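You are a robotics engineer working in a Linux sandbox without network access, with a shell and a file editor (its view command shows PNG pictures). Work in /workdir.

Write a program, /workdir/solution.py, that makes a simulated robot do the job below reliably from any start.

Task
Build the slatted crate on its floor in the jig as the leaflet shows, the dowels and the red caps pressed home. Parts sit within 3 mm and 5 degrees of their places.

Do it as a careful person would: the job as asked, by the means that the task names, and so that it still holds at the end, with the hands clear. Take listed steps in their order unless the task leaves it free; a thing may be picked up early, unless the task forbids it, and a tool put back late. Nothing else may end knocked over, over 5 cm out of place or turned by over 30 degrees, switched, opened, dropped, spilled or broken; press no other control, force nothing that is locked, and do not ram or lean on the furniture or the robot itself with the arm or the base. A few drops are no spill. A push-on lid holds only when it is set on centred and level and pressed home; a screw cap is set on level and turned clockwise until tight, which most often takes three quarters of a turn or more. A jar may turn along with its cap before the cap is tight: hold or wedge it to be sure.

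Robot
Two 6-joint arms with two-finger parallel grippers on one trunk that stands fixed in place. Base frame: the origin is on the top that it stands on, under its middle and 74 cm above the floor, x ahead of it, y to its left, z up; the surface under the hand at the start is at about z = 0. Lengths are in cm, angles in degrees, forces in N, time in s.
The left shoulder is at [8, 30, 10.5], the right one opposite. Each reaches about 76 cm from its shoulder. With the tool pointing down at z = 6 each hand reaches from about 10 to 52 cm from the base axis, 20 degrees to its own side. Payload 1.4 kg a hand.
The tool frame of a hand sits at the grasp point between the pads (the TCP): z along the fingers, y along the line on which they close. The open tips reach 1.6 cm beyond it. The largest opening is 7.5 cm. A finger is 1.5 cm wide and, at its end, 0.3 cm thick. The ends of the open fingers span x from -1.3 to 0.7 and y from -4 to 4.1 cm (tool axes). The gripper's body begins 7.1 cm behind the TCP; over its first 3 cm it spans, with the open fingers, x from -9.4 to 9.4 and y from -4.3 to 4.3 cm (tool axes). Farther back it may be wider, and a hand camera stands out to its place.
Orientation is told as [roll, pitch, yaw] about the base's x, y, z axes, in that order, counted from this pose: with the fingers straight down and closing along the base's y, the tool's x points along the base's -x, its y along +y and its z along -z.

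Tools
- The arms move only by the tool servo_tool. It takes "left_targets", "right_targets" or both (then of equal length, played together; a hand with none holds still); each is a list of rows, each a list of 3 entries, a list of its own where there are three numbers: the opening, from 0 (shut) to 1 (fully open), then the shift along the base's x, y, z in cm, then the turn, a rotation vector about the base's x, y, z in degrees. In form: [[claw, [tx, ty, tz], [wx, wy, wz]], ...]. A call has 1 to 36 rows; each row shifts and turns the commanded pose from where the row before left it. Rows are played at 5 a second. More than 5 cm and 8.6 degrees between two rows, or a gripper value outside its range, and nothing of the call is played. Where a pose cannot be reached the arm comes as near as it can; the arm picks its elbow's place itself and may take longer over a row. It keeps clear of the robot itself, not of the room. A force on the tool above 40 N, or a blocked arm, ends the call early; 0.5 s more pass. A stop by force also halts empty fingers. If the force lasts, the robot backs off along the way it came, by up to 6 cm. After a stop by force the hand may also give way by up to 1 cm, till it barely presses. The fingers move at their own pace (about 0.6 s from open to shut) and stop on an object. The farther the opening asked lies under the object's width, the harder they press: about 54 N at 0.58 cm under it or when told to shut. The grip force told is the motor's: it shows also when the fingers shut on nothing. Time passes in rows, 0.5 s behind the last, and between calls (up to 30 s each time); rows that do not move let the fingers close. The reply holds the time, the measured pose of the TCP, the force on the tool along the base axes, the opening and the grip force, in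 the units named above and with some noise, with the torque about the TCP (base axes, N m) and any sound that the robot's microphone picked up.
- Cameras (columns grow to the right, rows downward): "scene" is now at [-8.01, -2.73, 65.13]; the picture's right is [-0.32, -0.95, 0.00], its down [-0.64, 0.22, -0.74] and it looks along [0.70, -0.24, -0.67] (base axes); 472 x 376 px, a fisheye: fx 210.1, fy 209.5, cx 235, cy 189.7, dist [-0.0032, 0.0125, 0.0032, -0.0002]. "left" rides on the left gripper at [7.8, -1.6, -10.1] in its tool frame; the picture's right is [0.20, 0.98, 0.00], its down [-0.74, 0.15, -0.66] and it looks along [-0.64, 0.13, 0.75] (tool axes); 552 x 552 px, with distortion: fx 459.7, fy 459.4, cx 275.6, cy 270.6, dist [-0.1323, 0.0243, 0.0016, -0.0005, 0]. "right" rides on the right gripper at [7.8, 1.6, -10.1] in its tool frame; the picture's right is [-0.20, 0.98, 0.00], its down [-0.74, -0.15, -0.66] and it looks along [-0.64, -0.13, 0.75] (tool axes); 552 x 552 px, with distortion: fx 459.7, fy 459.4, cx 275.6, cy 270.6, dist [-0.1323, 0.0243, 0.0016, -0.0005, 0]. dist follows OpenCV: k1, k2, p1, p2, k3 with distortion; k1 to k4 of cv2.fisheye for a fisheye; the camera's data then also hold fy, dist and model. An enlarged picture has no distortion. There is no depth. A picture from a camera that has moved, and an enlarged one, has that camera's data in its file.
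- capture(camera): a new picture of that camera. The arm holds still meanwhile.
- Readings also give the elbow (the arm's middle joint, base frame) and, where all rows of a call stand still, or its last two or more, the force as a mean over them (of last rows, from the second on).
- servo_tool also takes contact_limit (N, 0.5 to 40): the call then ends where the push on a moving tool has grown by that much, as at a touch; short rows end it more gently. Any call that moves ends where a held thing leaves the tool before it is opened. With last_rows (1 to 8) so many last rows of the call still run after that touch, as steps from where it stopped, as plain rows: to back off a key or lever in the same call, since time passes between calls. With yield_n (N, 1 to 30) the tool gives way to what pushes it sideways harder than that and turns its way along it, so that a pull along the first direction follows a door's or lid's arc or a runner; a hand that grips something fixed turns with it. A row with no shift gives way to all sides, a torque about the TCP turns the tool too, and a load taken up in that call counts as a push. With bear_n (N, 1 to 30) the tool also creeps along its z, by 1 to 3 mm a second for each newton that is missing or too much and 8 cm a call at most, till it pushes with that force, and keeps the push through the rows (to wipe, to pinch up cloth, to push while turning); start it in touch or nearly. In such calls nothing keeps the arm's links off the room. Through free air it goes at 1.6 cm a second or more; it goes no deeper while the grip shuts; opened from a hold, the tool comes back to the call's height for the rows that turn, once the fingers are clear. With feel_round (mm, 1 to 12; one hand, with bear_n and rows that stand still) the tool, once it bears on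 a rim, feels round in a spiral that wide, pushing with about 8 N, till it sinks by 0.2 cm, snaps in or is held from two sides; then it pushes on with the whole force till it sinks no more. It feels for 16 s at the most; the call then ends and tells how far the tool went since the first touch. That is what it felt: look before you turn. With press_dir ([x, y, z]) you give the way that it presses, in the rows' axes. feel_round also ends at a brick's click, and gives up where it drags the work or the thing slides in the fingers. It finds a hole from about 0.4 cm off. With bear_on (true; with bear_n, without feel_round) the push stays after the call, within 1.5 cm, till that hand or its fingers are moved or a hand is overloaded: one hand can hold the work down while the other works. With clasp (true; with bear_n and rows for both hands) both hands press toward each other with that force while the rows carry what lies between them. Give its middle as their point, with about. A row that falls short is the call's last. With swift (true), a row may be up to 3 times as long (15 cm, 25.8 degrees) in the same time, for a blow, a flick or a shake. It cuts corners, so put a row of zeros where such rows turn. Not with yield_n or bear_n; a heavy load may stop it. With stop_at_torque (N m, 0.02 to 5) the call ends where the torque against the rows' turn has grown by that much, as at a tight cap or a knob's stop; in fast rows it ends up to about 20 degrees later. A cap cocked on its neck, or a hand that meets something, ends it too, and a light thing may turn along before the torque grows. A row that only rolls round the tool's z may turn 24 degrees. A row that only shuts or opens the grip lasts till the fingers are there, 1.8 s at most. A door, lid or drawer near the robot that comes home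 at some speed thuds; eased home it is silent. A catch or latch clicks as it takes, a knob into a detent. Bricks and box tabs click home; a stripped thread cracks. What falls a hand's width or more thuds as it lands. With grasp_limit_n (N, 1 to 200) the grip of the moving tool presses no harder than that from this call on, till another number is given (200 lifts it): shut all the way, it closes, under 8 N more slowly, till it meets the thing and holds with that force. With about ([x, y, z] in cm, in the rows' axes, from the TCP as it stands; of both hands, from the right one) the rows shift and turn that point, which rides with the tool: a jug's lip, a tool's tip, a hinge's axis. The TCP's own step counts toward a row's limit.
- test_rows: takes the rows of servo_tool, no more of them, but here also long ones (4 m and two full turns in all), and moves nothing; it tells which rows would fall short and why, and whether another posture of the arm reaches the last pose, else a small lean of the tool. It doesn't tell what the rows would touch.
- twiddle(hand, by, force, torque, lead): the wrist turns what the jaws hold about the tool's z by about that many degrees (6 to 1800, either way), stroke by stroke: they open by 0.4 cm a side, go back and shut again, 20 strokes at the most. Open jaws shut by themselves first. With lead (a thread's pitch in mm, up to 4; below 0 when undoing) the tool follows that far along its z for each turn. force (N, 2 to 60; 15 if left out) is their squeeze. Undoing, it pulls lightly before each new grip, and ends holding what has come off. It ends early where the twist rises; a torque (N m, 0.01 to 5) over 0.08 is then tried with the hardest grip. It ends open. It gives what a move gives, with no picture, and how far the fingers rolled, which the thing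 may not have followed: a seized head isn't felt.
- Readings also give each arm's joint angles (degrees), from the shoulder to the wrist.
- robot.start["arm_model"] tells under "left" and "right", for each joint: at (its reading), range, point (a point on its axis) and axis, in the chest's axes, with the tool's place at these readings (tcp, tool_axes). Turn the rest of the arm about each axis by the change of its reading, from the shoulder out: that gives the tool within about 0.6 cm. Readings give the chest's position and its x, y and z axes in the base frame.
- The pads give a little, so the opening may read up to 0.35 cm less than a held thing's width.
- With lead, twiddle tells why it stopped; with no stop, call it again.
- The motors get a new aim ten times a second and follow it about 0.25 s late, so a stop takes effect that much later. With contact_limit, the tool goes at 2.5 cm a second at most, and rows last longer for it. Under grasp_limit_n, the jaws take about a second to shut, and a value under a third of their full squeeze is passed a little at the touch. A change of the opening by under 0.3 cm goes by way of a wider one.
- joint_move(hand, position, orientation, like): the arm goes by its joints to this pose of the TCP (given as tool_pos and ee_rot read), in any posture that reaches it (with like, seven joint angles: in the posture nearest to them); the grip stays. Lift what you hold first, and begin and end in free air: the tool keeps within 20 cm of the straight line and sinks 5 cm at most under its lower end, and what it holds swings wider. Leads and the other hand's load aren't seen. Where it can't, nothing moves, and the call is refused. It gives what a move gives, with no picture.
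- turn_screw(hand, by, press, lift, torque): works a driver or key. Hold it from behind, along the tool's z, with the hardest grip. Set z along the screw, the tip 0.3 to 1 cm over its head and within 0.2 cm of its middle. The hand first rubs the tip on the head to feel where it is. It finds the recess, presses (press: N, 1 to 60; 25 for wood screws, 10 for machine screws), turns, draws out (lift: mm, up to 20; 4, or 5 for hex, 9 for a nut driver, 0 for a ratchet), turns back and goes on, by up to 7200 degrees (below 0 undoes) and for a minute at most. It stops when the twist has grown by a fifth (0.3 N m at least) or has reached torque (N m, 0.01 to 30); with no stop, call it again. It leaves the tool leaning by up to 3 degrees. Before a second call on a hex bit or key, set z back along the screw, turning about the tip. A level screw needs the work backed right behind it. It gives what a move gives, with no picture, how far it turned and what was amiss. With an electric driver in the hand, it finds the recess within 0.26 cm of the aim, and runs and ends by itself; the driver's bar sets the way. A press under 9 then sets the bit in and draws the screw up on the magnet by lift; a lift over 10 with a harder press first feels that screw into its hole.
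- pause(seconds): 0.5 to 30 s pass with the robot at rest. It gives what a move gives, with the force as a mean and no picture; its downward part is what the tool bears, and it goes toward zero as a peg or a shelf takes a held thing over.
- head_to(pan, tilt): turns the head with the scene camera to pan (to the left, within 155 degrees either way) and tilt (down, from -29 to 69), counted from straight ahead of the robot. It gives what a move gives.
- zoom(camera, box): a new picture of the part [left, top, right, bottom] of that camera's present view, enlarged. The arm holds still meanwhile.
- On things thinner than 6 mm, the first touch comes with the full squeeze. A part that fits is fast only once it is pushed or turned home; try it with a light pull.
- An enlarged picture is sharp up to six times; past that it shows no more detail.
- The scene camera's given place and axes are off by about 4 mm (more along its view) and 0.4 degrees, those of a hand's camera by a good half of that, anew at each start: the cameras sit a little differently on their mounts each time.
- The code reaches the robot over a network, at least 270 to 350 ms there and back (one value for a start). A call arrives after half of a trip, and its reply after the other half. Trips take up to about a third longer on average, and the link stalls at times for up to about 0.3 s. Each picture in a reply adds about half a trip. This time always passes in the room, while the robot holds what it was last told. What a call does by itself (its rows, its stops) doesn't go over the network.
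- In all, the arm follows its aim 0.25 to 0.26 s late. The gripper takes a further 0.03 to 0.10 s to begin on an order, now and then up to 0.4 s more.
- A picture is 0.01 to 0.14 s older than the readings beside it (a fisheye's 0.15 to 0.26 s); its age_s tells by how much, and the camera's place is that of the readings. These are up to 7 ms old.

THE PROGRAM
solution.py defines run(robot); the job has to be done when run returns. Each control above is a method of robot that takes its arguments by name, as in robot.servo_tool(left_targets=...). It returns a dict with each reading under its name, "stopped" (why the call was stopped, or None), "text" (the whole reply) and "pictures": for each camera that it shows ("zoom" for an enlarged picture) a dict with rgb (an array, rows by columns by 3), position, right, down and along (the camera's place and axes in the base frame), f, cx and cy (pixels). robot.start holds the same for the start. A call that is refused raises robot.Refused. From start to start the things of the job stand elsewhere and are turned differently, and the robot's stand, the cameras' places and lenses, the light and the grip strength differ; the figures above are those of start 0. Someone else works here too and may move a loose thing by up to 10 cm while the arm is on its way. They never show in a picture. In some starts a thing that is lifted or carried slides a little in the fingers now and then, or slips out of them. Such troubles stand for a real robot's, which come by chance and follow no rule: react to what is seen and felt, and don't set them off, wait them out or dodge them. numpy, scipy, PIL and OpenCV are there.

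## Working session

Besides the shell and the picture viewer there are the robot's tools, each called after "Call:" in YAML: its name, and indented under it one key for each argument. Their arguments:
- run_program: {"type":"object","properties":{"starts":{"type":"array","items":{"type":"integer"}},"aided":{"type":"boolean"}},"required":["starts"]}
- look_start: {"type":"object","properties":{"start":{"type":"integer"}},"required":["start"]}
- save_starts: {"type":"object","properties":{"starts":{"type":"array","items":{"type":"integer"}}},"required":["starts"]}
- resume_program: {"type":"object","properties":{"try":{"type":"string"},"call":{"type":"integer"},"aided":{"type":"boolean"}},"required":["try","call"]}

Start 0 reads:
time_s: 0.0
left_tool_pos: [39.96, 29.63, 12.99]
left_ee_rot: [-0.5, -0.4, 0.6]
left_wrist_force: [-1.1, -0.7, -0.5]
left_ft_torque: [0.0, -0.01, -0.01]
left_finger_gap: 7.5
left_gripper_force: 0.1
left_joint angles: [0.3, 24.9, 0.0, 73.0, 81.7, 89.5, 0.8]
left_elbow: [19.11, 29.89, 34.5]
right_tool_pos: [39.98, -29.73, 13.07]
right_ee_rot: [0.4, -0.5, -0.4]
right_wrist_force: [-1.7, -0.8, -0.7]
right_ft_torque: [-0.03, 0.0, 0.04]
right_finger_gap: 7.5
right_gripper_force: 0.0
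right_joint angles: [0.2, 24.9, 0.0, 72.9, 81.8, 89.6, 0.6]
right_elbow: [19.1, -29.99, 34.51]
chest position: [0.01, -0.02, 10.5]
chest axes: [[1.0, 0.0, 0.0], [0.0, 1.0, 0.0], [0.0, 0.0, 1.0]]
head pan, tilt: [-18.8, 42.2]
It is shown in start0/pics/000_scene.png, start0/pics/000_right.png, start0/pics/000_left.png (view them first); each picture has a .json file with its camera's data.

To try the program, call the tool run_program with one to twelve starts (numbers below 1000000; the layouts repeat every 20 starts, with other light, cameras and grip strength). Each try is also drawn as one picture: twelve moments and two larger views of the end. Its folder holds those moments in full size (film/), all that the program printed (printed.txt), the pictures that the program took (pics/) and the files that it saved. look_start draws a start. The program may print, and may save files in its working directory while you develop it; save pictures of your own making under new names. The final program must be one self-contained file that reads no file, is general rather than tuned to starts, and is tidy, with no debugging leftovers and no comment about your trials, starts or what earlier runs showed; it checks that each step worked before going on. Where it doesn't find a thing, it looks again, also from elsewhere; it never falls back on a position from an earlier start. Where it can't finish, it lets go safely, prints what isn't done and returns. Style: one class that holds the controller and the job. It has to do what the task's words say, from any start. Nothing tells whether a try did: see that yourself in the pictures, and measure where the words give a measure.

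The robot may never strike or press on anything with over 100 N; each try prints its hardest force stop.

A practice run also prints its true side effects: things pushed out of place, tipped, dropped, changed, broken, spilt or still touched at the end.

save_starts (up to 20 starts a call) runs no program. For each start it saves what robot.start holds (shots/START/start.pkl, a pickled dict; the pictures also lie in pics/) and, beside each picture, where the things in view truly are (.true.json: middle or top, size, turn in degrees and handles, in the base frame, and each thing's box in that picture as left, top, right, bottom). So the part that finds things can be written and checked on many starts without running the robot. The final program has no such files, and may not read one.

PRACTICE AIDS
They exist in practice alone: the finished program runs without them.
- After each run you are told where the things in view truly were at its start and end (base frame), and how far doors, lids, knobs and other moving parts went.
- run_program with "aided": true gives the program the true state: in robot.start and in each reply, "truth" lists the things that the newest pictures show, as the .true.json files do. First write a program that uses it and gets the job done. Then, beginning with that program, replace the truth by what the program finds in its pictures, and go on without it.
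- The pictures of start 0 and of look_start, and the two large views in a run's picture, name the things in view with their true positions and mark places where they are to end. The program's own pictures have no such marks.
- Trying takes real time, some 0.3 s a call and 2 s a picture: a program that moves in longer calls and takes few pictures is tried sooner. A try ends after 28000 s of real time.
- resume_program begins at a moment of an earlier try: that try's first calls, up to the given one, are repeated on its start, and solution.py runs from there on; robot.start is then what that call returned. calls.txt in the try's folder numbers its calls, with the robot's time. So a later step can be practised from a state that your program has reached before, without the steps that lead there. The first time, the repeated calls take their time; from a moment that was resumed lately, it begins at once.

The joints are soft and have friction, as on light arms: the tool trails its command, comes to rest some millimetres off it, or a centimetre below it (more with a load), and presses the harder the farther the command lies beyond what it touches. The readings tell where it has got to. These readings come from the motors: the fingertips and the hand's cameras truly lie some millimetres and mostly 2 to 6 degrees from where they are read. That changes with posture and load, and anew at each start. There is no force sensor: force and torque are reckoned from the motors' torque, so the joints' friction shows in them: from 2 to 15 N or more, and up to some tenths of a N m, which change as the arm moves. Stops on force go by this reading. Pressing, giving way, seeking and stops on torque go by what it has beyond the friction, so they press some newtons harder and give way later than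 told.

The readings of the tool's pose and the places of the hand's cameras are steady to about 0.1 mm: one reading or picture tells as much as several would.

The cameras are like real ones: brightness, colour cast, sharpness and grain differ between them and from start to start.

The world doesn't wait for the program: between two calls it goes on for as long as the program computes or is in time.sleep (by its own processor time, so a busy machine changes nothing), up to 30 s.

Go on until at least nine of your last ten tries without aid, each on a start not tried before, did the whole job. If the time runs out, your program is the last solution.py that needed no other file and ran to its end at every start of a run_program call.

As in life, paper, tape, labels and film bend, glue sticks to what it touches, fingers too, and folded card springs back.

```bash
cd /workdir; ls -laR . | head -50; cat start0/pics/*.json; nproc; free -g; python3 -c "import cv2, scipy, numpy, sys; print(cv2.__version__, scipy.__version__, numpy.__version__, sys.version)"
```

```text
.:
total 16
drwxr-xr-x  4 agent agent 4096 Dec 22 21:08 .
drwxr-xr-x 22 root  root  4096 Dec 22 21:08 ..
drwxr-xr-x  2 agent agent 4096 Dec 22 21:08 pics
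drwxr-xr-x  3 agent agent 4096 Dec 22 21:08 start0

./pics:
total 8
drwxr-xr-x 2 agent agent 4096 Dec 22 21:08 .
drwxr-xr-x 4 agent agent 4096 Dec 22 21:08 ..

./start0:
total 12
drwxr-xr-x 3 agent agent 4096 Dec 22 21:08 .
drwxr-xr-x 4 agent agent 4096 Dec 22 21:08 ..
drwxr-xr-x 2 agent agent 4096 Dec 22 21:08 pics

./start0/pics:
total 1104
drwxr-xr-x 2 agent agent   4096 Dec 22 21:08 .
drwxr-xr-x 3 agent agent   4096 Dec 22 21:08 ..
-rw-r--r-- 1 agent agent    273 Jan  1  1970 000_left.json
-rw-r--r-- 1 agent agent 433889 Jan  1  1970 000_left.png
-rw-r--r-- 1 agent agent    275 Jan  1  1970 000_right.json
-rw-r--r-- 1 agent agent 431114 Jan  1  1970 000_right.png
-rw-r--r-- 1 agent agent    273 Jan  1  1970 000_scene.json
-rw-r--r-- 1 agent agent 239293 Jan  1  1970 000_scene.png
{"position": [32.1, 27.98, 23.01], "right": [-0.2125, 0.9771, -0.0085], "down": [0.7324, 0.165, 0.6606], "along": [0.6469, 0.1341, -0.7507], "f": 459.7, "cx": 275.6, "cy": 270.6, "fy": 459.4, "dist": [-0.1323, 0.0243, 0.0016, -0.0005, 0], "model": "radial", "age_s": 0.041}{"position": [32.06, -28.16, 22.99], "right": [0.2102, 0.9776, 0.0095], "down": [0.7321, -0.1639, 0.6612], "along": [0.6479, -0.132, -0.7502], "f": 459.7, "cx": 275.6, "cy": 270.6, "fy": 459.4, "dist": [-0.1323, 0.0243, 0.0016, -0.0005, 0], "model": "radial", "age_s": 0.043}{"position": [-8.01, -2.73, 65.13], "right": [-0.3228, -0.9465, 0.0], "down": [-0.6352, 0.2167, -0.7413], "along": [0.7016, -0.2393, -0.6712], "f": 210.1, "cx": 235.0, "cy": 189.7, "fy": 209.5, "dist": [-0.0032, 0.0125, 0.0032, -0.0002], "model": "fisheye", "age_s": 0.231}2
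               total        used        free      shared  buff/cache   available
Mem:               3           0           3           0           0           3
Swap:              0           0           0
4.12.0 1.16.1 2.3.5 3.13.15 (main, Aug  5 2026, 12:25:43) [GCC 15.3.0]
```

View /workdir/start0/pics/000_scene.png

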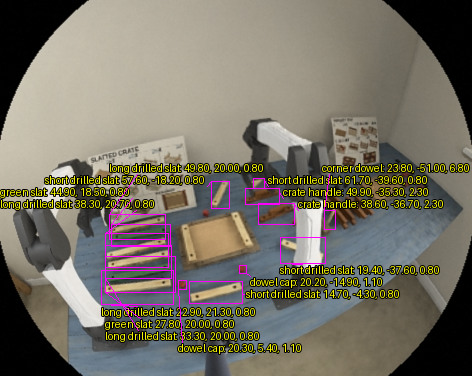

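View /workdir/start0/pics/000_right.png

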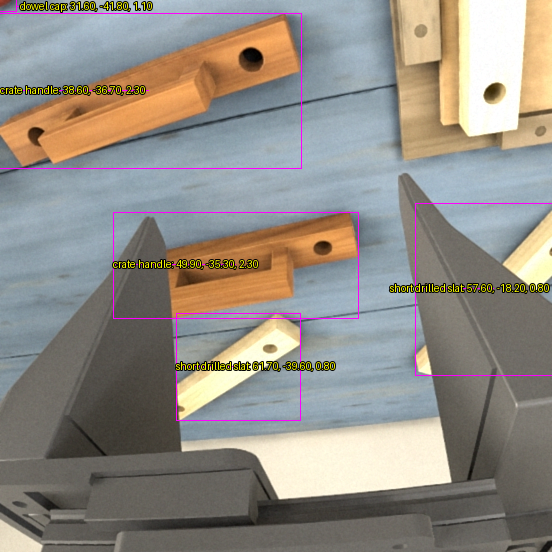

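View /workdir/start0/pics/000_left.png

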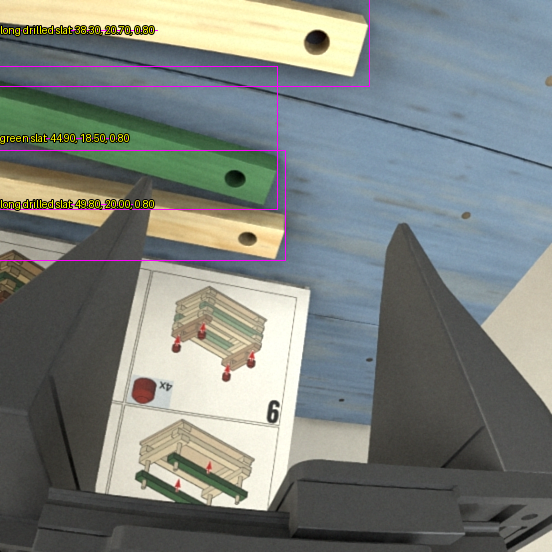

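Call:
save_starts:
  starts: [0,1,2,3,4,5,6,7,8,9,10,11,12,13,14,15,16,17,18,19]

```text
shots/0: start.pkl, pics/000_scene.true.json, pics/000_right.true.json, pics/000_left.true.json
shots/1: start.pkl, pics/000_scene.true.json, pics/000_right.true.json, pics/000_left.true.json
shots/2: start.pkl, pics/000_scene.true.json, pics/000_right.true.json, pics/000_left.true.json
shots/3: start.pkl, pics/000_scene.true.json, pics/000_right.true.json, pics/000_left.true.json
shots/4: start.pkl, pics/000_scene.true.json, pics/000_right.true.json, pics/000_left.true.json
shots/5: start.pkl, pics/000_scene.true.json, pics/000_right.true.json, pics/000_left.true.json
shots/6: start.pkl, pics/000_scene.true.json, pics/000_right.true.json, pics/000_left.true.json
shots/7: start.pkl, pics/000_scene.true.json, pics/000_right.true.json, pics/000_left.true.json
shots/8: start.pkl, pics/000_scene.true.json, pics/000_right.true.json, pics/000_left.true.json
shots/9: start.pkl, pics/000_scene.true.json, pics/000_right.true.json, pics/000_left.true.json
shots/10: start.pkl, pics/000_scene.true.json, pics/000_right.true.json, pics/000_left.true.json
shots/11: start.pkl, pics/000_scene.true.json, pics/000_right.true.json, pics/000_left.true.json
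shots/12: start.pkl, pics/000_scene.true.json, pics/000_right.true.json, pics/000_left.true.json
shots/13: start.pkl, pics/000_scene.true.json, pics/000_right.true.json, pics/000_left.true.json
shots/14: start.pkl, pics/000_scene.true.json, pics/000_right.true.json, pics/000_left.true.json
shots/15: start.pkl, pics/000_scene.true.json, pics/000_right.true.json, pics/000_left.true.json
shots/16: start.pkl, pics/000_scene.true.json, pics/000_right.true.json, pics/000_left.true.json
shots/17: start.pkl, pics/000_scene.true.json, pics/000_right.true.json, pics/000_left.true.json
shots/18: start.pkl, pics/000_scene.true.json, pics/000_right.true.json, pics/000_left.true.json
shots/19: start.pkl, pics/000_scene.true.json, pics/000_right.true.json, pics/000_left.true.json
```

Call:
look_start:
  start: 0

```text
time_s: 0.0
left_tool_pos: [39.96, 29.63, 12.99]
left_ee_rot: [-0.5, -0.4, 0.6]
left_wrist_force: [-1.1, -0.7, -0.5]
left_ft_torque: [0.0, -0.01, -0.01]
left_finger_gap: 7.5
left_gripper_force: 0.1
left_joint angles: [0.3, 24.9, 0.0, 73.0, 81.7, 89.5, 0.8]
left_elbow: [19.11, 29.89, 34.5]
right_tool_pos: [39.98, -29.73, 13.07]
right_ee_rot: [0.4, -0.5, -0.4]
right_wrist_force: [-1.7, -0.8, -0.7]
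right_ft_torque: [-0.03, 0.0, 0.04]
right_finger_gap: 7.5
right_gripper_force: 0.0
right_joint angles: [0.2, 24.9, 0.0, 72.9, 81.8, 89.6, 0.6]
right_elbow: [19.1, -29.99, 34.51]
chest position: [0.01, -0.02, 10.5]
chest axes: [[1.0, 0.0, 0.0], [0.0, 1.0, 0.0], [0.0, 0.0, 1.0]]
head pan, tilt: [-18.8, 42.2]
pictures: runs/002_start0/pics/000_scene.png, runs/002_start0/pics/000_right.png, runs/002_start0/pics/000_left.png
```

```bash
cd /workdir; ls -R shots/0 runs; cat shots/0/pics/000_scene.true.json; echo; python3 -c "
import pickle
d=pickle.load(open('shots/0/start.pkl','rb'))
for k,v in d.items():
    if k=='pictures':
        for c,p in v.items(): print(c,{a:(b.shape if hasattr(b,'shape') and a=='rgb' else b) for a,b in p.items()})
    else: print(k,repr(v))
"
```

```text
runs:
002_start0

runs/002_start0:
pics

runs/002_start0/pics:
000_left.json
000_left.png
000_right.json
000_right.png
000_scene.json
000_scene.png

shots/0:
pics
start.pkl

shots/0/pics:
000_left.json
000_left.png
000_left.true.json
000_right.json
000_right.png
000_right.true.json
000_scene.json
000_scene.png
000_scene.true.json
{"time_s": 0.0, "things": [{"name": "long drilled slat", "centre": [22.9, 21.3, 0.8], "size": [24.0, 2.4, 1.6], "yaw": 86.0, "tilt": 0, "foot_top_z": [0.0, 1.6], "box": [101, 270, 173, 304]}, {"name": "long drilled slat", "centre": [38.3, 20.7, 0.8], "size": [24.0, 2.4, 1.6], "yaw": -87.0, "tilt": 0, "foot_top_z": [0.0, 1.6], "box": [105, 233, 168, 267]}, {"name": "short drilled slat", "centre": [19.4, -37.6, 0.8], "size": [16.0, 2.4, 1.6], "yaw": 43.0, "tilt": 0, "foot_top_z": [0.0, 1.6], "box": [280, 237, 325, 263]}, {"name": "short drilled slat", "centre": [61.7, -39.6, 0.8], "size": [16.0, 2.4, 1.6], "yaw": -56.0, "tilt": 0, "foot_top_z": [0.0, 1.6], "box": [253, 178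, 264, 188]}, {"name": "green slat", "centre": [27.8, 20.0, 0.8], "size": [24.0, 2.4, 1.6], "yaw": -90.0, "tilt": 0, "foot_top_z": [0.0, 1.6], "box": [105, 256, 175, 292]}, {"name": "green slat", "centre": [44.9, 18.5, 0.8], "size": [24.0, 2.4, 1.6], "yaw": -95.0, "tilt": 0, "foot_top_z": [0.0, 1.6], "box": [111, 224, 170, 246]}, {"name": "short drilled slat", "centre": [14.7, -4.3, 0.8], "size": [16.0, 2.4, 1.6], "yaw": 88.0, "tilt": 0, "foot_top_z": [0.0, 1.6], "box": [189, 281, 242, 303]}, {"name": "short drilled slat", "centre": [57.6, -18.2, 0.8], "size": [16.0, 2.4, 1.6], "yaw": -35.0, "tilt": 0, "foot_top_z": [0.0, 1.6], "box": [211, 181, 229, 208]}, {"name": "long drilled slat", "centre": [49.8, 20.0, 0.8], "size": [24.0, 2.4, 1.6], "yaw": -90.0, "tilt": 0, "foot_top_z": [0.0, 1.6], "box": [109, 214, 165, 239]}, {"name": "long drilled slat", "centre": [33.3, 20.0, 0.8], "size": [24.0, 2.4, 1.6], "yaw": -90.0, "tilt": 0, "foot_top_z": [0.0, 1.6], "box": [105, 245, 171, 278]}, {"name": "crate handle", "centre": [38.6, -36.7, 2.3], "size": [16.0, 2.4, 4.6], "yaw": -85.0, "tilt": 0, "foot_top_z": [0.0, 4.6], "box": [258, 203, 294, 224]}, {"name": "crate handle", "centre": [49.9, -35.3, 2.3], "size": [16.0, 2.4, 4.6], "yaw": -87.0, "tilt": 0, "foot_top_z": [0.0, 4.6], "box": [245, 188, 279, 204]}, {"name": "corner dowel", "centre": [23.8, -51.0, 6.8], "size": [1.0, 1.0, 12.4], "yaw": -90.0, "tilt": 0, "foot_top_z": [0.6, 13.0], "box": [324, 210, 335, 229]}, {"name": "dowel cap", "centre": [20.2, -14.9, 1.1], "size": [2.4, 2.4, 2.1], "yaw": -169.0, "tilt": 0, "foot_top_z": [0.0, 2.1], "box": [239, 265, 246, 273]}, {"name": "dowel cap", "centre": [31.6, -41.8, 1.1], "size": [2.4, 2.4, 2.1], "yaw": -142.0, "tilt": 0, "foot_top_z": [0.0, 2.1]}, {"name": "dowel cap", "centre":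 [20.3, 5.4, 1.1], "size": [2.4, 2.4, 2.1], "yaw": 32.0, "tilt": 0, "foot_top_z": [0.0, 2.1], "box": [178, 280, 186, 289]}]}
stopped None
text 'time_s: 0.0\nleft_tool_pos: [39.96, 29.63, 12.99]\nleft_ee_rot: [-0.5, -0.4, 0.6]\nleft_wrist_force: [-1.1, -0.7, -0.5]\nleft_ft_torque: [0.0, -0.01, -0.01]\nleft_finger_gap: 7.5\nleft_gripper_force: 0.1\nleft_joint angles: [0.3, 24.9, 0.0, 73.0, 81.7, 89.5, 0.8]\nleft_elbow: [19.11, 29.89, 34.5]\nright_tool_pos: [39.98, -29.73, 13.07]\nright_ee_rot: [0.4, -0.5, -0.4]\nright_wrist_force: [-1.7, -0.8, -0.7]\nright_ft_torque: [-0.03, 0.0, 0.04]\nright_finger_gap: 7.5\nright_gripper_force: 0.0\nright_joint angles: [0.2, 24.9, 0.0, 72.9, 81.8, 89.6, 0.6]\nright_elbow: [19.1, -29.99, 34.51]\nchest position: [0.01, -0.02, 10.5]\nchest axes: [[1.0, 0.0, 0.0], [0.0, 1.0, 0.0], [0.0, 0.0, 1.0]]\nhead pan, tilt: [-18.8, 42.2]'
time_s 0.0
left_tool_pos [39.96, 29.63, 12.99]
left_ee_rot [-0.5, -0.4, 0.6]
left_wrist_force [-1.1, -0.7, -0.5]
left_ft_torque [0.0, -0.01, -0.01]
left_finger_gap 7.5
left_gripper_force 0.1
left_joint angles [0.3, 24.9, 0.0, 73.0, 81.7, 89.5, 0.8]
left_elbow [19.11, 29.89, 34.5]
right_tool_pos [39.98, -29.73, 13.07]
right_ee_rot [0.4, -0.5, -0.4]
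right_wrist_force [-1.7, -0.8, -0.7]
right_ft_torque [-0.03, 0.0, 0.04]
right_finger_gap 7.5
right_gripper_force 0.0
right_joint angles [0.2, 24.9, 0.0, 72.9, 81.8, 89.6, 0.6]
right_elbow [19.1, -29.99, 34.51]
chest position [0.01, -0.02, 10.5]
chest axes [[1.0, 0.0, 0.0], [0.0, 1.0, 0.0], [0.0, 0.0, 1.0]]
head pan, tilt [-18.8, 42.2]
scene {'position': array([-8.01, -2.73, 65.13]), 'right': array([-0.3228, -0.9465,  0.    ]), 'down': array([-0.6352,  0.2167, -0.7413]), 'along': array([ 0.7016, -0.2393, -0.6712]), 'f': 210.1, 'cx': 235.0, 'cy': 189.7, 'fy': 209.5, 'dist': array([-0.0032,  0.0125,  0.0032, -0.0002]), 'model': 'fisheye', 'age_s': 0.231, 'rgb': (376, 472, 3)}
right {'position': array([ 32.06, -28.16,  22.99]), 'right': array([0.2102, 0.9776, 0.0095]), 'down': array([ 0.7321, -0.1639,  0.6612]), 'along': array([ 0.6479, -0.132 , -0.7502]), 'f': 459.7, 'cx': 275.6, 'cy': 270.6, 'fy': 459.4, 'dist': array([-0.1323,  0.0243,  0.0016, -0.0005,  0.    ]), 'model': 'radial', 'age_s': 0.043, 'rgb': (552, 552, 3)}
left {'position': array([32.1 , 27.98, 23.01]), 'right': array([-0.2125,  0.9771, -0.0085]), 'down': array([0.7324, 0.165 , 0.6606]), 'along': array([ 0.6469,  0.1341, -0.7507]), 'f': 459.7, 'cx': 275.6, 'cy': 270.6, 'fy': 459.4, 'dist': array([-0.1323,  0.0243,  0.0016, -0.0005,  0.    ]), 'model': 'radial', 'age_s': 0.041, 'rgb': (552, 552, 3)}
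arm_model {'left': {'at': [0.27, 24.87, 0.0, 72.96, 81.75, 89.52, 0.84], 'range': [[-148.0, 173.0], [-88.0, 118.0], [0.0, 0.0], [2.0, 175.0], [-88.0, 88.0], [2.0, 178.0], [-118.0, 118.0]], 'point': [[6.0, 30.0, -4.09], [8.0, 29.99, 0.0], [8.0, 29.99, 0.0], [19.1, 29.94, 23.96], [44.19, 29.82, 26.56], [48.2, 29.8, 19.19], [44.27, 29.79, 15.63]], 'axis': [[0.0, 0.0, -1.0], [0.0047, 1.0, 0.0], [0.0, 0.0, 0.0], [0.0047, 1.0, 0.0], [0.0047, 1.0, 0.0], [1.0, -0.0047, 0.0074], [-0.0074, 0.0083, 0.9999]], 'slides': [False, False, False, False, False, False, False], 'tcp': [39.97, 29.64, 2.5], 'tool_axes': [[-0.9999, -0.0099, -0.0073], [-0.0099, 0.9999, -0.0084], [0.0074, -0.0083, -0.9999]]}, 'right': {'at': [0.2, 24.86, 0.0, 72.85, 81.82, 89.61, 0.64], 'range': [[-148.0, 173.0], [-88.0, 118.0], [0.0, 0.0], [2.0, 175.0], [-88.0, 88.0], [2.0, 178.0], [-118.0, 118.0]], 'point': [[6.0, -30.0, -4.09], [8.0, -29.99, 0.0], [8.0, -29.99, 0.0], [19.1, -29.95, 23.96], [44.18, -29.86, 26.61], [48.19, -29.85, 19.25], [44.27, -29.84, 15.68]], 'axis': [[0.0, 0.0, 1.0], [-0.0036, 1.0, 0.0], [0.0, 0.0, 0.0], [-0.0036, 1.0, 0.0], [-0.0036, 1.0, 0.0], [-1.0, -0.0036, -0.0081], [0.0081, 0.0069, -0.9999]], 'slides': [False, False, False, False, False, False, False], 'tcp': [39.98, -29.72, 2.55], 'tool_axes': [[-0.9999, 0.0076, -0.0081], [0.0075, 0.9999, 0.007], [0.0081, 0.0069, -0.9999]]}}
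```

```bash
cd /workdir; mkdir -p v; python3 -c "
from PIL import Image
ims=[Image.open(f'shots/{i}/pics/000_scene.png').crop((30,90,442,340)).resize((824,500),Image.LANCZOS) for i in range(20)]
for k in range(0,20,6):
    W=Image.new('RGB',(1648,1500))
    for j,im in enumerate(ims[k:k+6]): W.paste(im,((j%2)*824,(j//2)*500))
    W.save(f'v/m{k}.png')
"
python3 -c "
import json,pickle
for i in range(20):
    T={}
    for c in ['scene','left','right']:
        for t in json.load(open(f'shots/{i}/pics/000_{c}.true.json'))['things']:
            T[(t['name'],tuple(t['centre']))]=t
    d=pickle.load(open(f'shots/{i}/start.pkl','rb'))
    print(i,d['head pan, tilt'],d['pictures']['scene']['position'],d['left_tool_pos'],d['right_tool_pos'])
    names=sorted(set(k[0] for k in T))
    for n in names:
        print('   ',n,[T[k]['size'] for k in T if k[0]==n][0],[(k[1][0],k[1][1],int(T[k]['yaw'])) for k in sorted(T) if k[0]==n])
"
```

```text
0 [-18.8, 42.2] [-8.01 -2.73 65.13] [39.96, 29.63, 12.99] [39.98, -29.73, 13.07]
    corner dowel [1.0, 1.0, 12.4] [(23.8, -51.0, -90)]
    crate handle [16.0, 2.4, 4.6] [(38.6, -36.7, -85), (49.9, -35.3, -87)]
    dowel cap [2.4, 2.4, 2.1] [(20.2, -14.9, -169), (20.3, 5.4, 32), (31.6, -41.8, -142)]
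    green slat [24.0, 2.4, 1.6] [(27.8, 20.0, -90), (44.9, 18.5, -95)]
    long drilled slat [24.0, 2.4, 1.6] [(22.9, 21.3, 86), (33.3, 20.0, -90), (38.3, 20.7, -87), (49.8, 20.0, -90)]
    short drilled slat [16.0, 2.4, 1.6] [(14.7, -4.3, 88), (19.4, -37.6, 43), (57.6, -18.2, -35), (61.7, -39.6, -56)]
1 [1.5, 49.3] [-8.16  0.21 64.11] [39.92, 29.61, 13.37] [30.83, -29.68, 13.02]
    corner dowel [1.0, 1.0, 12.4] [(23.8, -31.0, -90), (28.8, -30.9, -91), (33.8, -31.0, -85), (38.8, -31.0, -90)]
    crate handle [16.0, 2.4, 4.6] [(38.8, -16.1, 70), (58.6, -31.1, 14)]
    green slat [24.0, 2.4, 1.6] [(28.4, 40.1, -86), (45.2, 42.0, -88)]
    long drilled slat [24.0, 2.4, 1.6] [(13.0, 50.6, -134), (33.3, 40.0, -90), (38.3, 40.0, -91), (50.4, 41.9, -90)]
    short drilled slat [16.0, 2.4, 1.6] [(9.2, -6.5, 85), (24.3, -16.8, -130), (48.8, -7.5, 74), (55.6, 1.6, 92)]
2 [-18.4, 43.6] [-8.1  -2.63 64.91] [39.94, 29.65, 13.04] [39.95, -29.73, 13.07]
    corner dowel [1.0, 1.0, 12.4] [(23.8, -61.0, -90), (28.8, -61.0, -90), (33.8, -61.0, -90)]
    crate handle [16.0, 2.4, 4.6] [(55.2, -53.2, -40), (60.0, -29.2, 100)]
    dowel cap [2.4, 2.4, 2.1] [(21.6, -33.3, 47), (21.7, -12.2, 10)]
    green slat [24.0, 2.4, 1.6] [(17.1, -1.0, -92), (44.6, 11.2, -90)]
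    long drilled slat [24.0, 2.4, 1.6] [(10.3, -2.5, 98), (29.8, 12.9, -67), (39.3, 11.9, -85), (49.4, 8.5, -91)]
    short drilled slat [16.0, 2.4, 1.6] [(16.0, -33.5, -96), (19.6, -48.7, 8), (33.8, -46.9, -89)]
3 [4.0, 58.7] [-9.15  0.48 62.9 ] [39.98, 29.65, 12.97] [39.98, -29.68, 13.08]
    corner dowel [1.0, 1.0, 12.4] [(33.8, -41.0, -90), (38.8, -41.0, -90)]
    crate handle [16.0, 2.4, 4.6] [(35.3, -46.5, -179), (57.1, -20.4, 119)]
    dowel cap [2.4, 2.4, 2.1] [(20.6, -15.2, -36), (28.0, -15.9, 83)]
    green slat [24.0, 2.4, 1.6] [(15.9, 23.3, -85), (43.7, 30.3, -94)]
    long drilled slat [24.0, 2.4, 1.6] [(25.9, 33.9, -85), (32.4, 33.7, -89), (37.9, 28.3, -89), (50.2, 30.2, -91)]
    short drilled slat [16.0, 2.4, 1.6] [(13.5, -1.9, -58), (18.7, -22.9, 171), (37.3, -27.1, -117), (48.5, -26.0, -91)]
4 [19.4, 44.1] [-8.18  2.75 64.84] [39.98, 29.69, 13.04] [39.97, -29.67, 13.07]
    corner dowel [1.0, 1.0, 12.4] [(18.8, -16.0, -90), (23.8, -16.0, -90), (28.8, -16.0, -90), (33.8, -16.0, -90)]
    crate handle [16.0, 2.4, 4.6] [(10.5, 10.7, 166), (52.4, 12.5, 132)]
    green slat [24.0, 2.4, 1.6] [(17.2, 50.7, -96), (40.4, 57.5, -88)]
    long drilled slat [24.0, 2.4, 1.6] [(1.1, 47.4, -36), (25.0, 56.4, -89), (33.5, 53.0, -85), (44.8, 55.0, -90)]
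    short drilled slat [16.0, 2.4, 1.6] [(7.6, -12.8, 76), (19.9, -4.3, -118), (35.6, -1.4, -95), (48.2, -16.8, 178)]
5 [-31.1, 48.7] [-9.24 -4.08 64.19] [39.95, 29.65, 13.25] [39.95, -29.66, 13.06]
    corner dowel [1.0, 1.0, 12.4] [(23.8, -61.0, -90), (28.8, -61.0, -90), (33.8, -61.0, -90), (38.8, -61.0, -90)]
    crate handle [16.0, 2.4, 4.6] [(15.3, -23.5, -102), (51.8, -43.8, 27)]
    green slat [24.0, 2.4, 1.6] [(27.1, 12.3, -87), (43.9, 11.0, -94)]
    long drilled slat [24.0, 2.4, 1.6] [(14.9, 6.2, -84), (32.6, 9.7, -90), (38.2, 15.6, 91), (48.8, 1.5, -90)]
    short drilled slat [16.0, 2.4, 1.6] [(3.9, -56.0, -155), (9.6, -43.8, -27), (29.5, -45.1, 72), (37.0, -46.3, -86)]
6 [12.4, 54.7] [-8.86  1.56 63.4 ] [39.9, 29.61, 13.04] [39.97, -29.65, 13.07]
    corner dowel [1.0, 1.0, 12.4] [(23.8, -21.0, -90), (28.8, -21.0, -90), (33.8, -21.0, -90), (38.8, -21.0, -90)]
    crate handle [16.0, 2.4, 4.6] [(15.8, 1.6, 85), (55.4, -19.8, -163)]
    green slat [24.0, 2.4, 1.6] [(23.4, 50.9, -85), (44.9, 47.2, -95)]
    long drilled slat [24.0, 2.4, 1.6] [(13.4, 50.9, 86), (33.0, 51.9, -93), (39.2, 48.8, -93), (50.5, 43.5, -92)]
    short drilled slat [16.0, 2.4, 1.6] [(28.9, -6.9, -64), (38.1, -6.1, -90), (54.6, 12.9, -45), (64.1, -3.9, -70)]
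7 [29.8, 52.1] [-9.42  3.76 63.73] [39.98, 29.65, 11.56] [39.96, -29.66, 13.1]
    corner dowel [1.0, 1.0, 12.4] [(23.8, -21.0, -90), (28.8, -21.0, -90), (33.8, -21.0, -90), (38.8, -21.0, -90)]
    crate handle [16.0, 2.4, 4.6] [(23.8, -26.8, -174), (50.4, -12.5, 9)]
    green slat [24.0, 2.4, 1.6] [(27.8, 50.0, -90), (44.6, 52.5, -89)]
    long drilled slat [24.0, 2.4, 1.6] [(8.3, 49.0, 106), (23.2, 49.1, -90), (36.4, 52.5, -111), (49.7, 50.5, -88)]
    short drilled slat [16.0, 2.4, 1.6] [(11.0, -11.3, -74), (24.4, -5.4, -86), (31.1, -7.8, -75), (57.2, 2.7, -35)]
8 [7.4, 68.8] [-10.41   0.73  61.8 ] [39.92, 29.67, 13.17] [39.93, -29.69, 13.07]
    corner dowel [1.0, 1.0, 12.4] [(23.8, -11.0, -90), (28.8, -11.0, -90), (33.8, -11.0, -90), (38.8, -11.0, -90)]
    crate handle [16.0, 2.4, 4.6] [(33.3, 3.0, -90), (56.0, 12.1, -100)]
    green slat [24.0, 2.4, 1.6] [(27.4, 62.3, -89), (44.4, 60.8, -91)]
    long drilled slat [24.0, 2.4, 1.6] [(15.1, 60.6, 45), (33.5, 63.6, -85), (39.2, 61.6, -91), (49.5, 60.2, -91)]
    short drilled slat [16.0, 2.4, 1.6] [(15.4, -6.8, 81), (27.3, 4.7, 105), (41.1, 5.1, 66), (56.5, -11.9, 117)]
9 [41.0, 67.7] [-11.64   3.79  61.91] [39.92, 29.68, 13.02] [39.93, -29.65, 13.06]
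    corner dowel [1.0, 1.0, 12.4] [(23.8, -11.0, -90), (28.8, -11.0, -90), (33.8, -11.0, -90), (38.8, -11.0, -90)]
    crate handle [16.0, 2.4, 4.6] [(31.6, 3.5, -119), (56.6, 23.0, 6)]
    green slat [24.0, 2.4, 1.6] [(0.8, 48.8, -64), (44.3, 64.0, -96)]
    long drilled slat [24.0, 2.4, 1.6] [(19.5, 57.8, -88), (27.1, 59.4, 104), (36.6, 61.0, -82), (49.9, 61.2, -91)]
    short drilled slat [16.0, 2.4, 1.6] [(10.1, -12.5, 93), (12.4, 15.0, -118), (58.2, 15.2, -18), (58.7, 2.1, 49)]
10 [-5.9, 63.1] [-9.67 -0.66 62.4 ] [39.94, 29.67, 13.01] [19.73, -51.98, 13.08]
    corner dowel [1.0, 1.0, 12.4] [(23.8, -61.0, -90), (33.8, -61.0, -90), (38.8, -61.0, -90)]
    crate handle [16.0, 2.4, 4.6] [(54.4, -50.5, -23), (57.3, -31.6, -131)]
    dowel cap [2.4, 2.4, 2.1] [(20.8, -12.9, -84)]
    green slat [24.0, 2.4, 1.6] [(28.1, 8.8, -85), (44.5, 10.1, -96)]
    long drilled slat [24.0, 2.4, 1.6] [(13.3, -5.2, 92), (22.3, 10.0, -90), (37.5, 13.6, -98), (49.8, 10.0, -90)]
    short drilled slat [16.0, 2.4, 1.6] [(12.9, -46.3, -119), (27.7, -46.2, -60), (37.1, -45.7, -89), (56.9, -62.7, 168)]
11 [-7.1, 64.0] [-9.81 -0.77 62.3 ] [39.95, 29.66, 12.92] [39.92, -29.68, 13.05]
    corner dowel [1.0, 1.0, 12.4] [(33.8, -41.0, -90), (38.8, -41.0, -90)]
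    crate handle [16.0, 2.4, 4.6] [(55.4, -11.6, 179), (61.5, -5.0, 10)]
    dowel cap [2.4, 2.4, 2.1] [(4.8, 14.1, -15), (20.3, -7.9, 44)]
    green slat [24.0, 2.4, 1.6] [(27.8, 30.0, -90), (43.8, 29.3, -91)]
    long drilled slat [24.0, 2.4, 1.6] [(23.1, 30.0, -89), (32.2, 33.1, 92), (38.0, 32.7, -84), (49.5, 24.5, -92)]
    short drilled slat [16.0, 2.4, 1.6] [(20.8, -26.1, 10), (26.7, -19.6, 178), (49.7, -38.7, 67), (54.1, -24.7, 3)]
12 [-9.7, 51.2] [-8.45 -1.29 63.85] [39.98, 29.62, 13.02] [39.97, -29.68, 13.04]
    corner dowel [1.0, 1.0, 12.4] [(23.8, -51.0, -90)]
    crate handle [16.0, 2.4, 4.6] [(33.5, -36.3, -91), (55.9, -41.8, 117)]
    dowel cap [2.4, 2.4, 2.1] [(11.8, -6.0, -38), (15.5, -23.5, -58), (21.3, -13.2, 18)]
    green slat [24.0, 2.4, 1.6] [(24.8, 18.6, -88), (44.8, 25.0, -88)]
    long drilled slat [24.0, 2.4, 1.6] [(9.7, 9.6, -1), (32.2, 18.8, -87), (39.5, 19.5, -86), (49.8, 20.0, -90)]
    short drilled slat [16.0, 2.4, 1.6] [(22.0, -36.4, -88), (27.8, -39.3, -81), (42.7, -40.4, -78), (55.1, -26.2, -21)]
13 [47.8, 61.5] [-11.61   4.86  62.57] [39.94, 29.66, 12.21] [39.95, -29.65, 13.06]
    corner dowel [1.0, 1.0, 12.4] [(23.8, -11.0, -90), (28.8, -11.0, -90), (33.8, -11.0, -90), (38.8, -11.0, -90)]
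    crate handle [16.0, 2.4, 4.6] [(37.4, -14.9, 5), (51.9, -5.9, 167)]
    green slat [24.0, 2.4, 1.6] [(27.7, 61.1, -92), (45.0, 58.1, -93)]
    long drilled slat [24.0, 2.4, 1.6] [(10.1, 54.6, -100), (33.1, 64.2, -89), (38.5, 58.6, -89), (50.5, 60.4, -90)]
    short drilled slat [16.0, 2.4, 1.6] [(19.2, 9.6, 117), (35.0, 5.3, 102), (46.3, 7.0, 90), (58.5, 15.0, 144)]
14 [29.9, 52.9] [-9.5   3.74 63.63] [39.94, 29.66, 13.04] [39.97, -29.68, 13.06]
    corner dowel [1.0, 1.0, 12.4] [(23.8, -21.0, -90), (28.8, -21.0, -90), (33.8, -21.0, -90), (38.8, -21.0, -90)]
    crate handle [16.0, 2.4, 4.6] [(11.8, 7.5, -117), (63.5, 2.2, 138)]
    green slat [24.0, 2.4, 1.6] [(22.2, 21.5, 95), (44.3, 50.0, -90)]
    long drilled slat [24.0, 2.4, 1.6] [(19.0, 60.7, -143), (33.2, 52.2, -86), (39.6, 48.8, -92), (49.1, 55.5, -88)]
    short drilled slat [16.0, 2.4, 1.6] [(4.5, -18.5, 167), (27.9, -9.2, -94), (39.8, -7.4, 40), (55.1, -15.7, 85)]
15 [-41.5, 61.0] [-11.05  -4.38  62.64] [39.93, 29.64, 13.09] [39.97, -29.65, 13.06]
    corner dowel [1.0, 1.0, 12.4] [(23.8, -61.0, -90), (28.8, -61.0, -90), (33.8, -61.0, -90)]
    crate handle [16.0, 2.4, 4.6] [(40.6, -44.3, -96), (58.6, -60.7, -179)]
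    dowel cap [2.4, 2.4, 2.1] [(49.3, -11.7, 12)]
    green slat [24.0, 2.4, 1.6] [(27.3, 12.1, -87), (43.0, 10.7, -90)]
    long drilled slat [24.0, 2.4, 1.6] [(11.7, 14.3, 8), (33.8, 9.2, -92), (38.1, 8.9, -90), (48.9, 9.2, -85)]
    short drilled slat [16.0, 2.4, 1.6] [(5.2, -43.6, 159), (25.3, -38.7, 151), (56.8, -22.3, 177), (60.4, -35.1, 72)]
16 [19.9, 56.3] [-9.29  2.44 63.19] [39.97, 29.66, 13.03] [39.96, -29.68, 13.06]
    corner dowel [1.0, 1.0, 12.4] [(23.8, -1.0, -90), (28.8, -1.0, -90), (33.8, -1.0, -90)]
    crate handle [16.0, 2.4, 4.6] [(29.4, 14.2, -85), (65.1, 17.6, -90)]
    dowel cap [2.4, 2.4, 2.1] [(18.3, 30.9, 134), (50.8, 50.9, 177)]
    green slat [24.0, 2.4, 1.6] [(26.5, 71.8, -89), (44.3, 70.0, -90)]
    long drilled slat [24.0, 2.4, 1.6] [(13.7, 74.3, 70), (33.0, 67.7, -91), (39.8, 69.7, -88)]
    short drilled slat [16.0, 2.4, 1.6] [(8.0, 14.1, 48), (13.7, 45.8, -110), (39.6, 13.7, -109), (46.1, 9.3, -89)]
17 [41.2, 53.2] [-10.38   4.92  63.6 ] [39.96, 29.69, 12.25] [39.98, -29.69, 13.06]
    corner dowel [1.0, 1.0, 12.4] [(23.8, -11.0, -90), (28.8, -11.0, -90), (33.8, -11.0, -90), (38.8, -11.0, -90)]
    crate handle [16.0, 2.4, 4.6] [(4.7, 13.6, 122), (57.5, 21.1, -141)]
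    green slat [24.0, 2.4, 1.6] [(28.1, 63.3, -87), (44.3, 60.0, -90)]
    long drilled slat [24.0, 2.4, 1.6] [(11.5, 58.0, 17), (33.1, 59.7, -91), (39.2, 60.0, -95), (48.7, 68.3, -89)]
    short drilled slat [16.0, 2.4, 1.6] [(18.4, 7.0, -66), (35.3, 0.9, -72), (44.7, 3.3, 86), (57.9, 0.5, 116)]
18 [-6.5, 51.1] [-8.37 -0.87 63.88] [39.94, 29.67, 13.02] [39.92, -29.71, 13.06]
    corner dowel [1.0, 1.0, 12.4] [(33.8, -41.0, -90), (38.8, -41.0, -90)]
    crate handle [16.0, 2.4, 4.6] [(16.9, -42.9, -97), (57.4, -5.8, -161)]
    dowel cap [2.4, 2.4, 2.1] [(9.0, -12.9, 91), (13.6, -12.9, 149)]
    green slat [24.0, 2.4, 1.6] [(27.7, 34.6, -91), (46.1, 27.3, 90)]
    long drilled slat [24.0, 2.4, 1.6] [(22.1, 35.1, 87), (32.4, 34.9, -89), (40.9, 31.3, -88), (49.8, 30.0, -90)]
    short drilled slat [16.0, 2.4, 1.6] [(20.8, -22.2, 86), (35.3, -22.8, -80), (53.0, -40.2, 20), (60.2, -22.3, -110)]
19 [6.8, 68.8] [-10.41   0.66  61.8 ] [39.98, 29.7, 11.59] [39.93, -29.68, 13.07]
    corner dowel [1.0, 1.0, 12.4] [(23.8, -11.0, -90), (28.8, -11.0, -90), (33.8, -11.0, -90), (38.8, -11.0, -90)]
    crate handle [16.0, 2.4, 4.6] [(35.1, 3.0, -76), (48.2, -10.5, -86)]
    green slat [24.0, 2.4, 1.6] [(29.1, 59.7, -90), (44.3, 60.0, -90)]
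    long drilled slat [24.0, 2.4, 1.6] [(16.7, 60.8, 68), (33.3, 60.0, -90), (38.7, 69.8, 96), (49.4, 43.8, 95)]
    short drilled slat [16.0, 2.4, 1.6] [(12.3, -5.1, -127), (25.0, 2.5, -94), (41.5, 14.3, 0), (61.1, -6.0, -123)]
```

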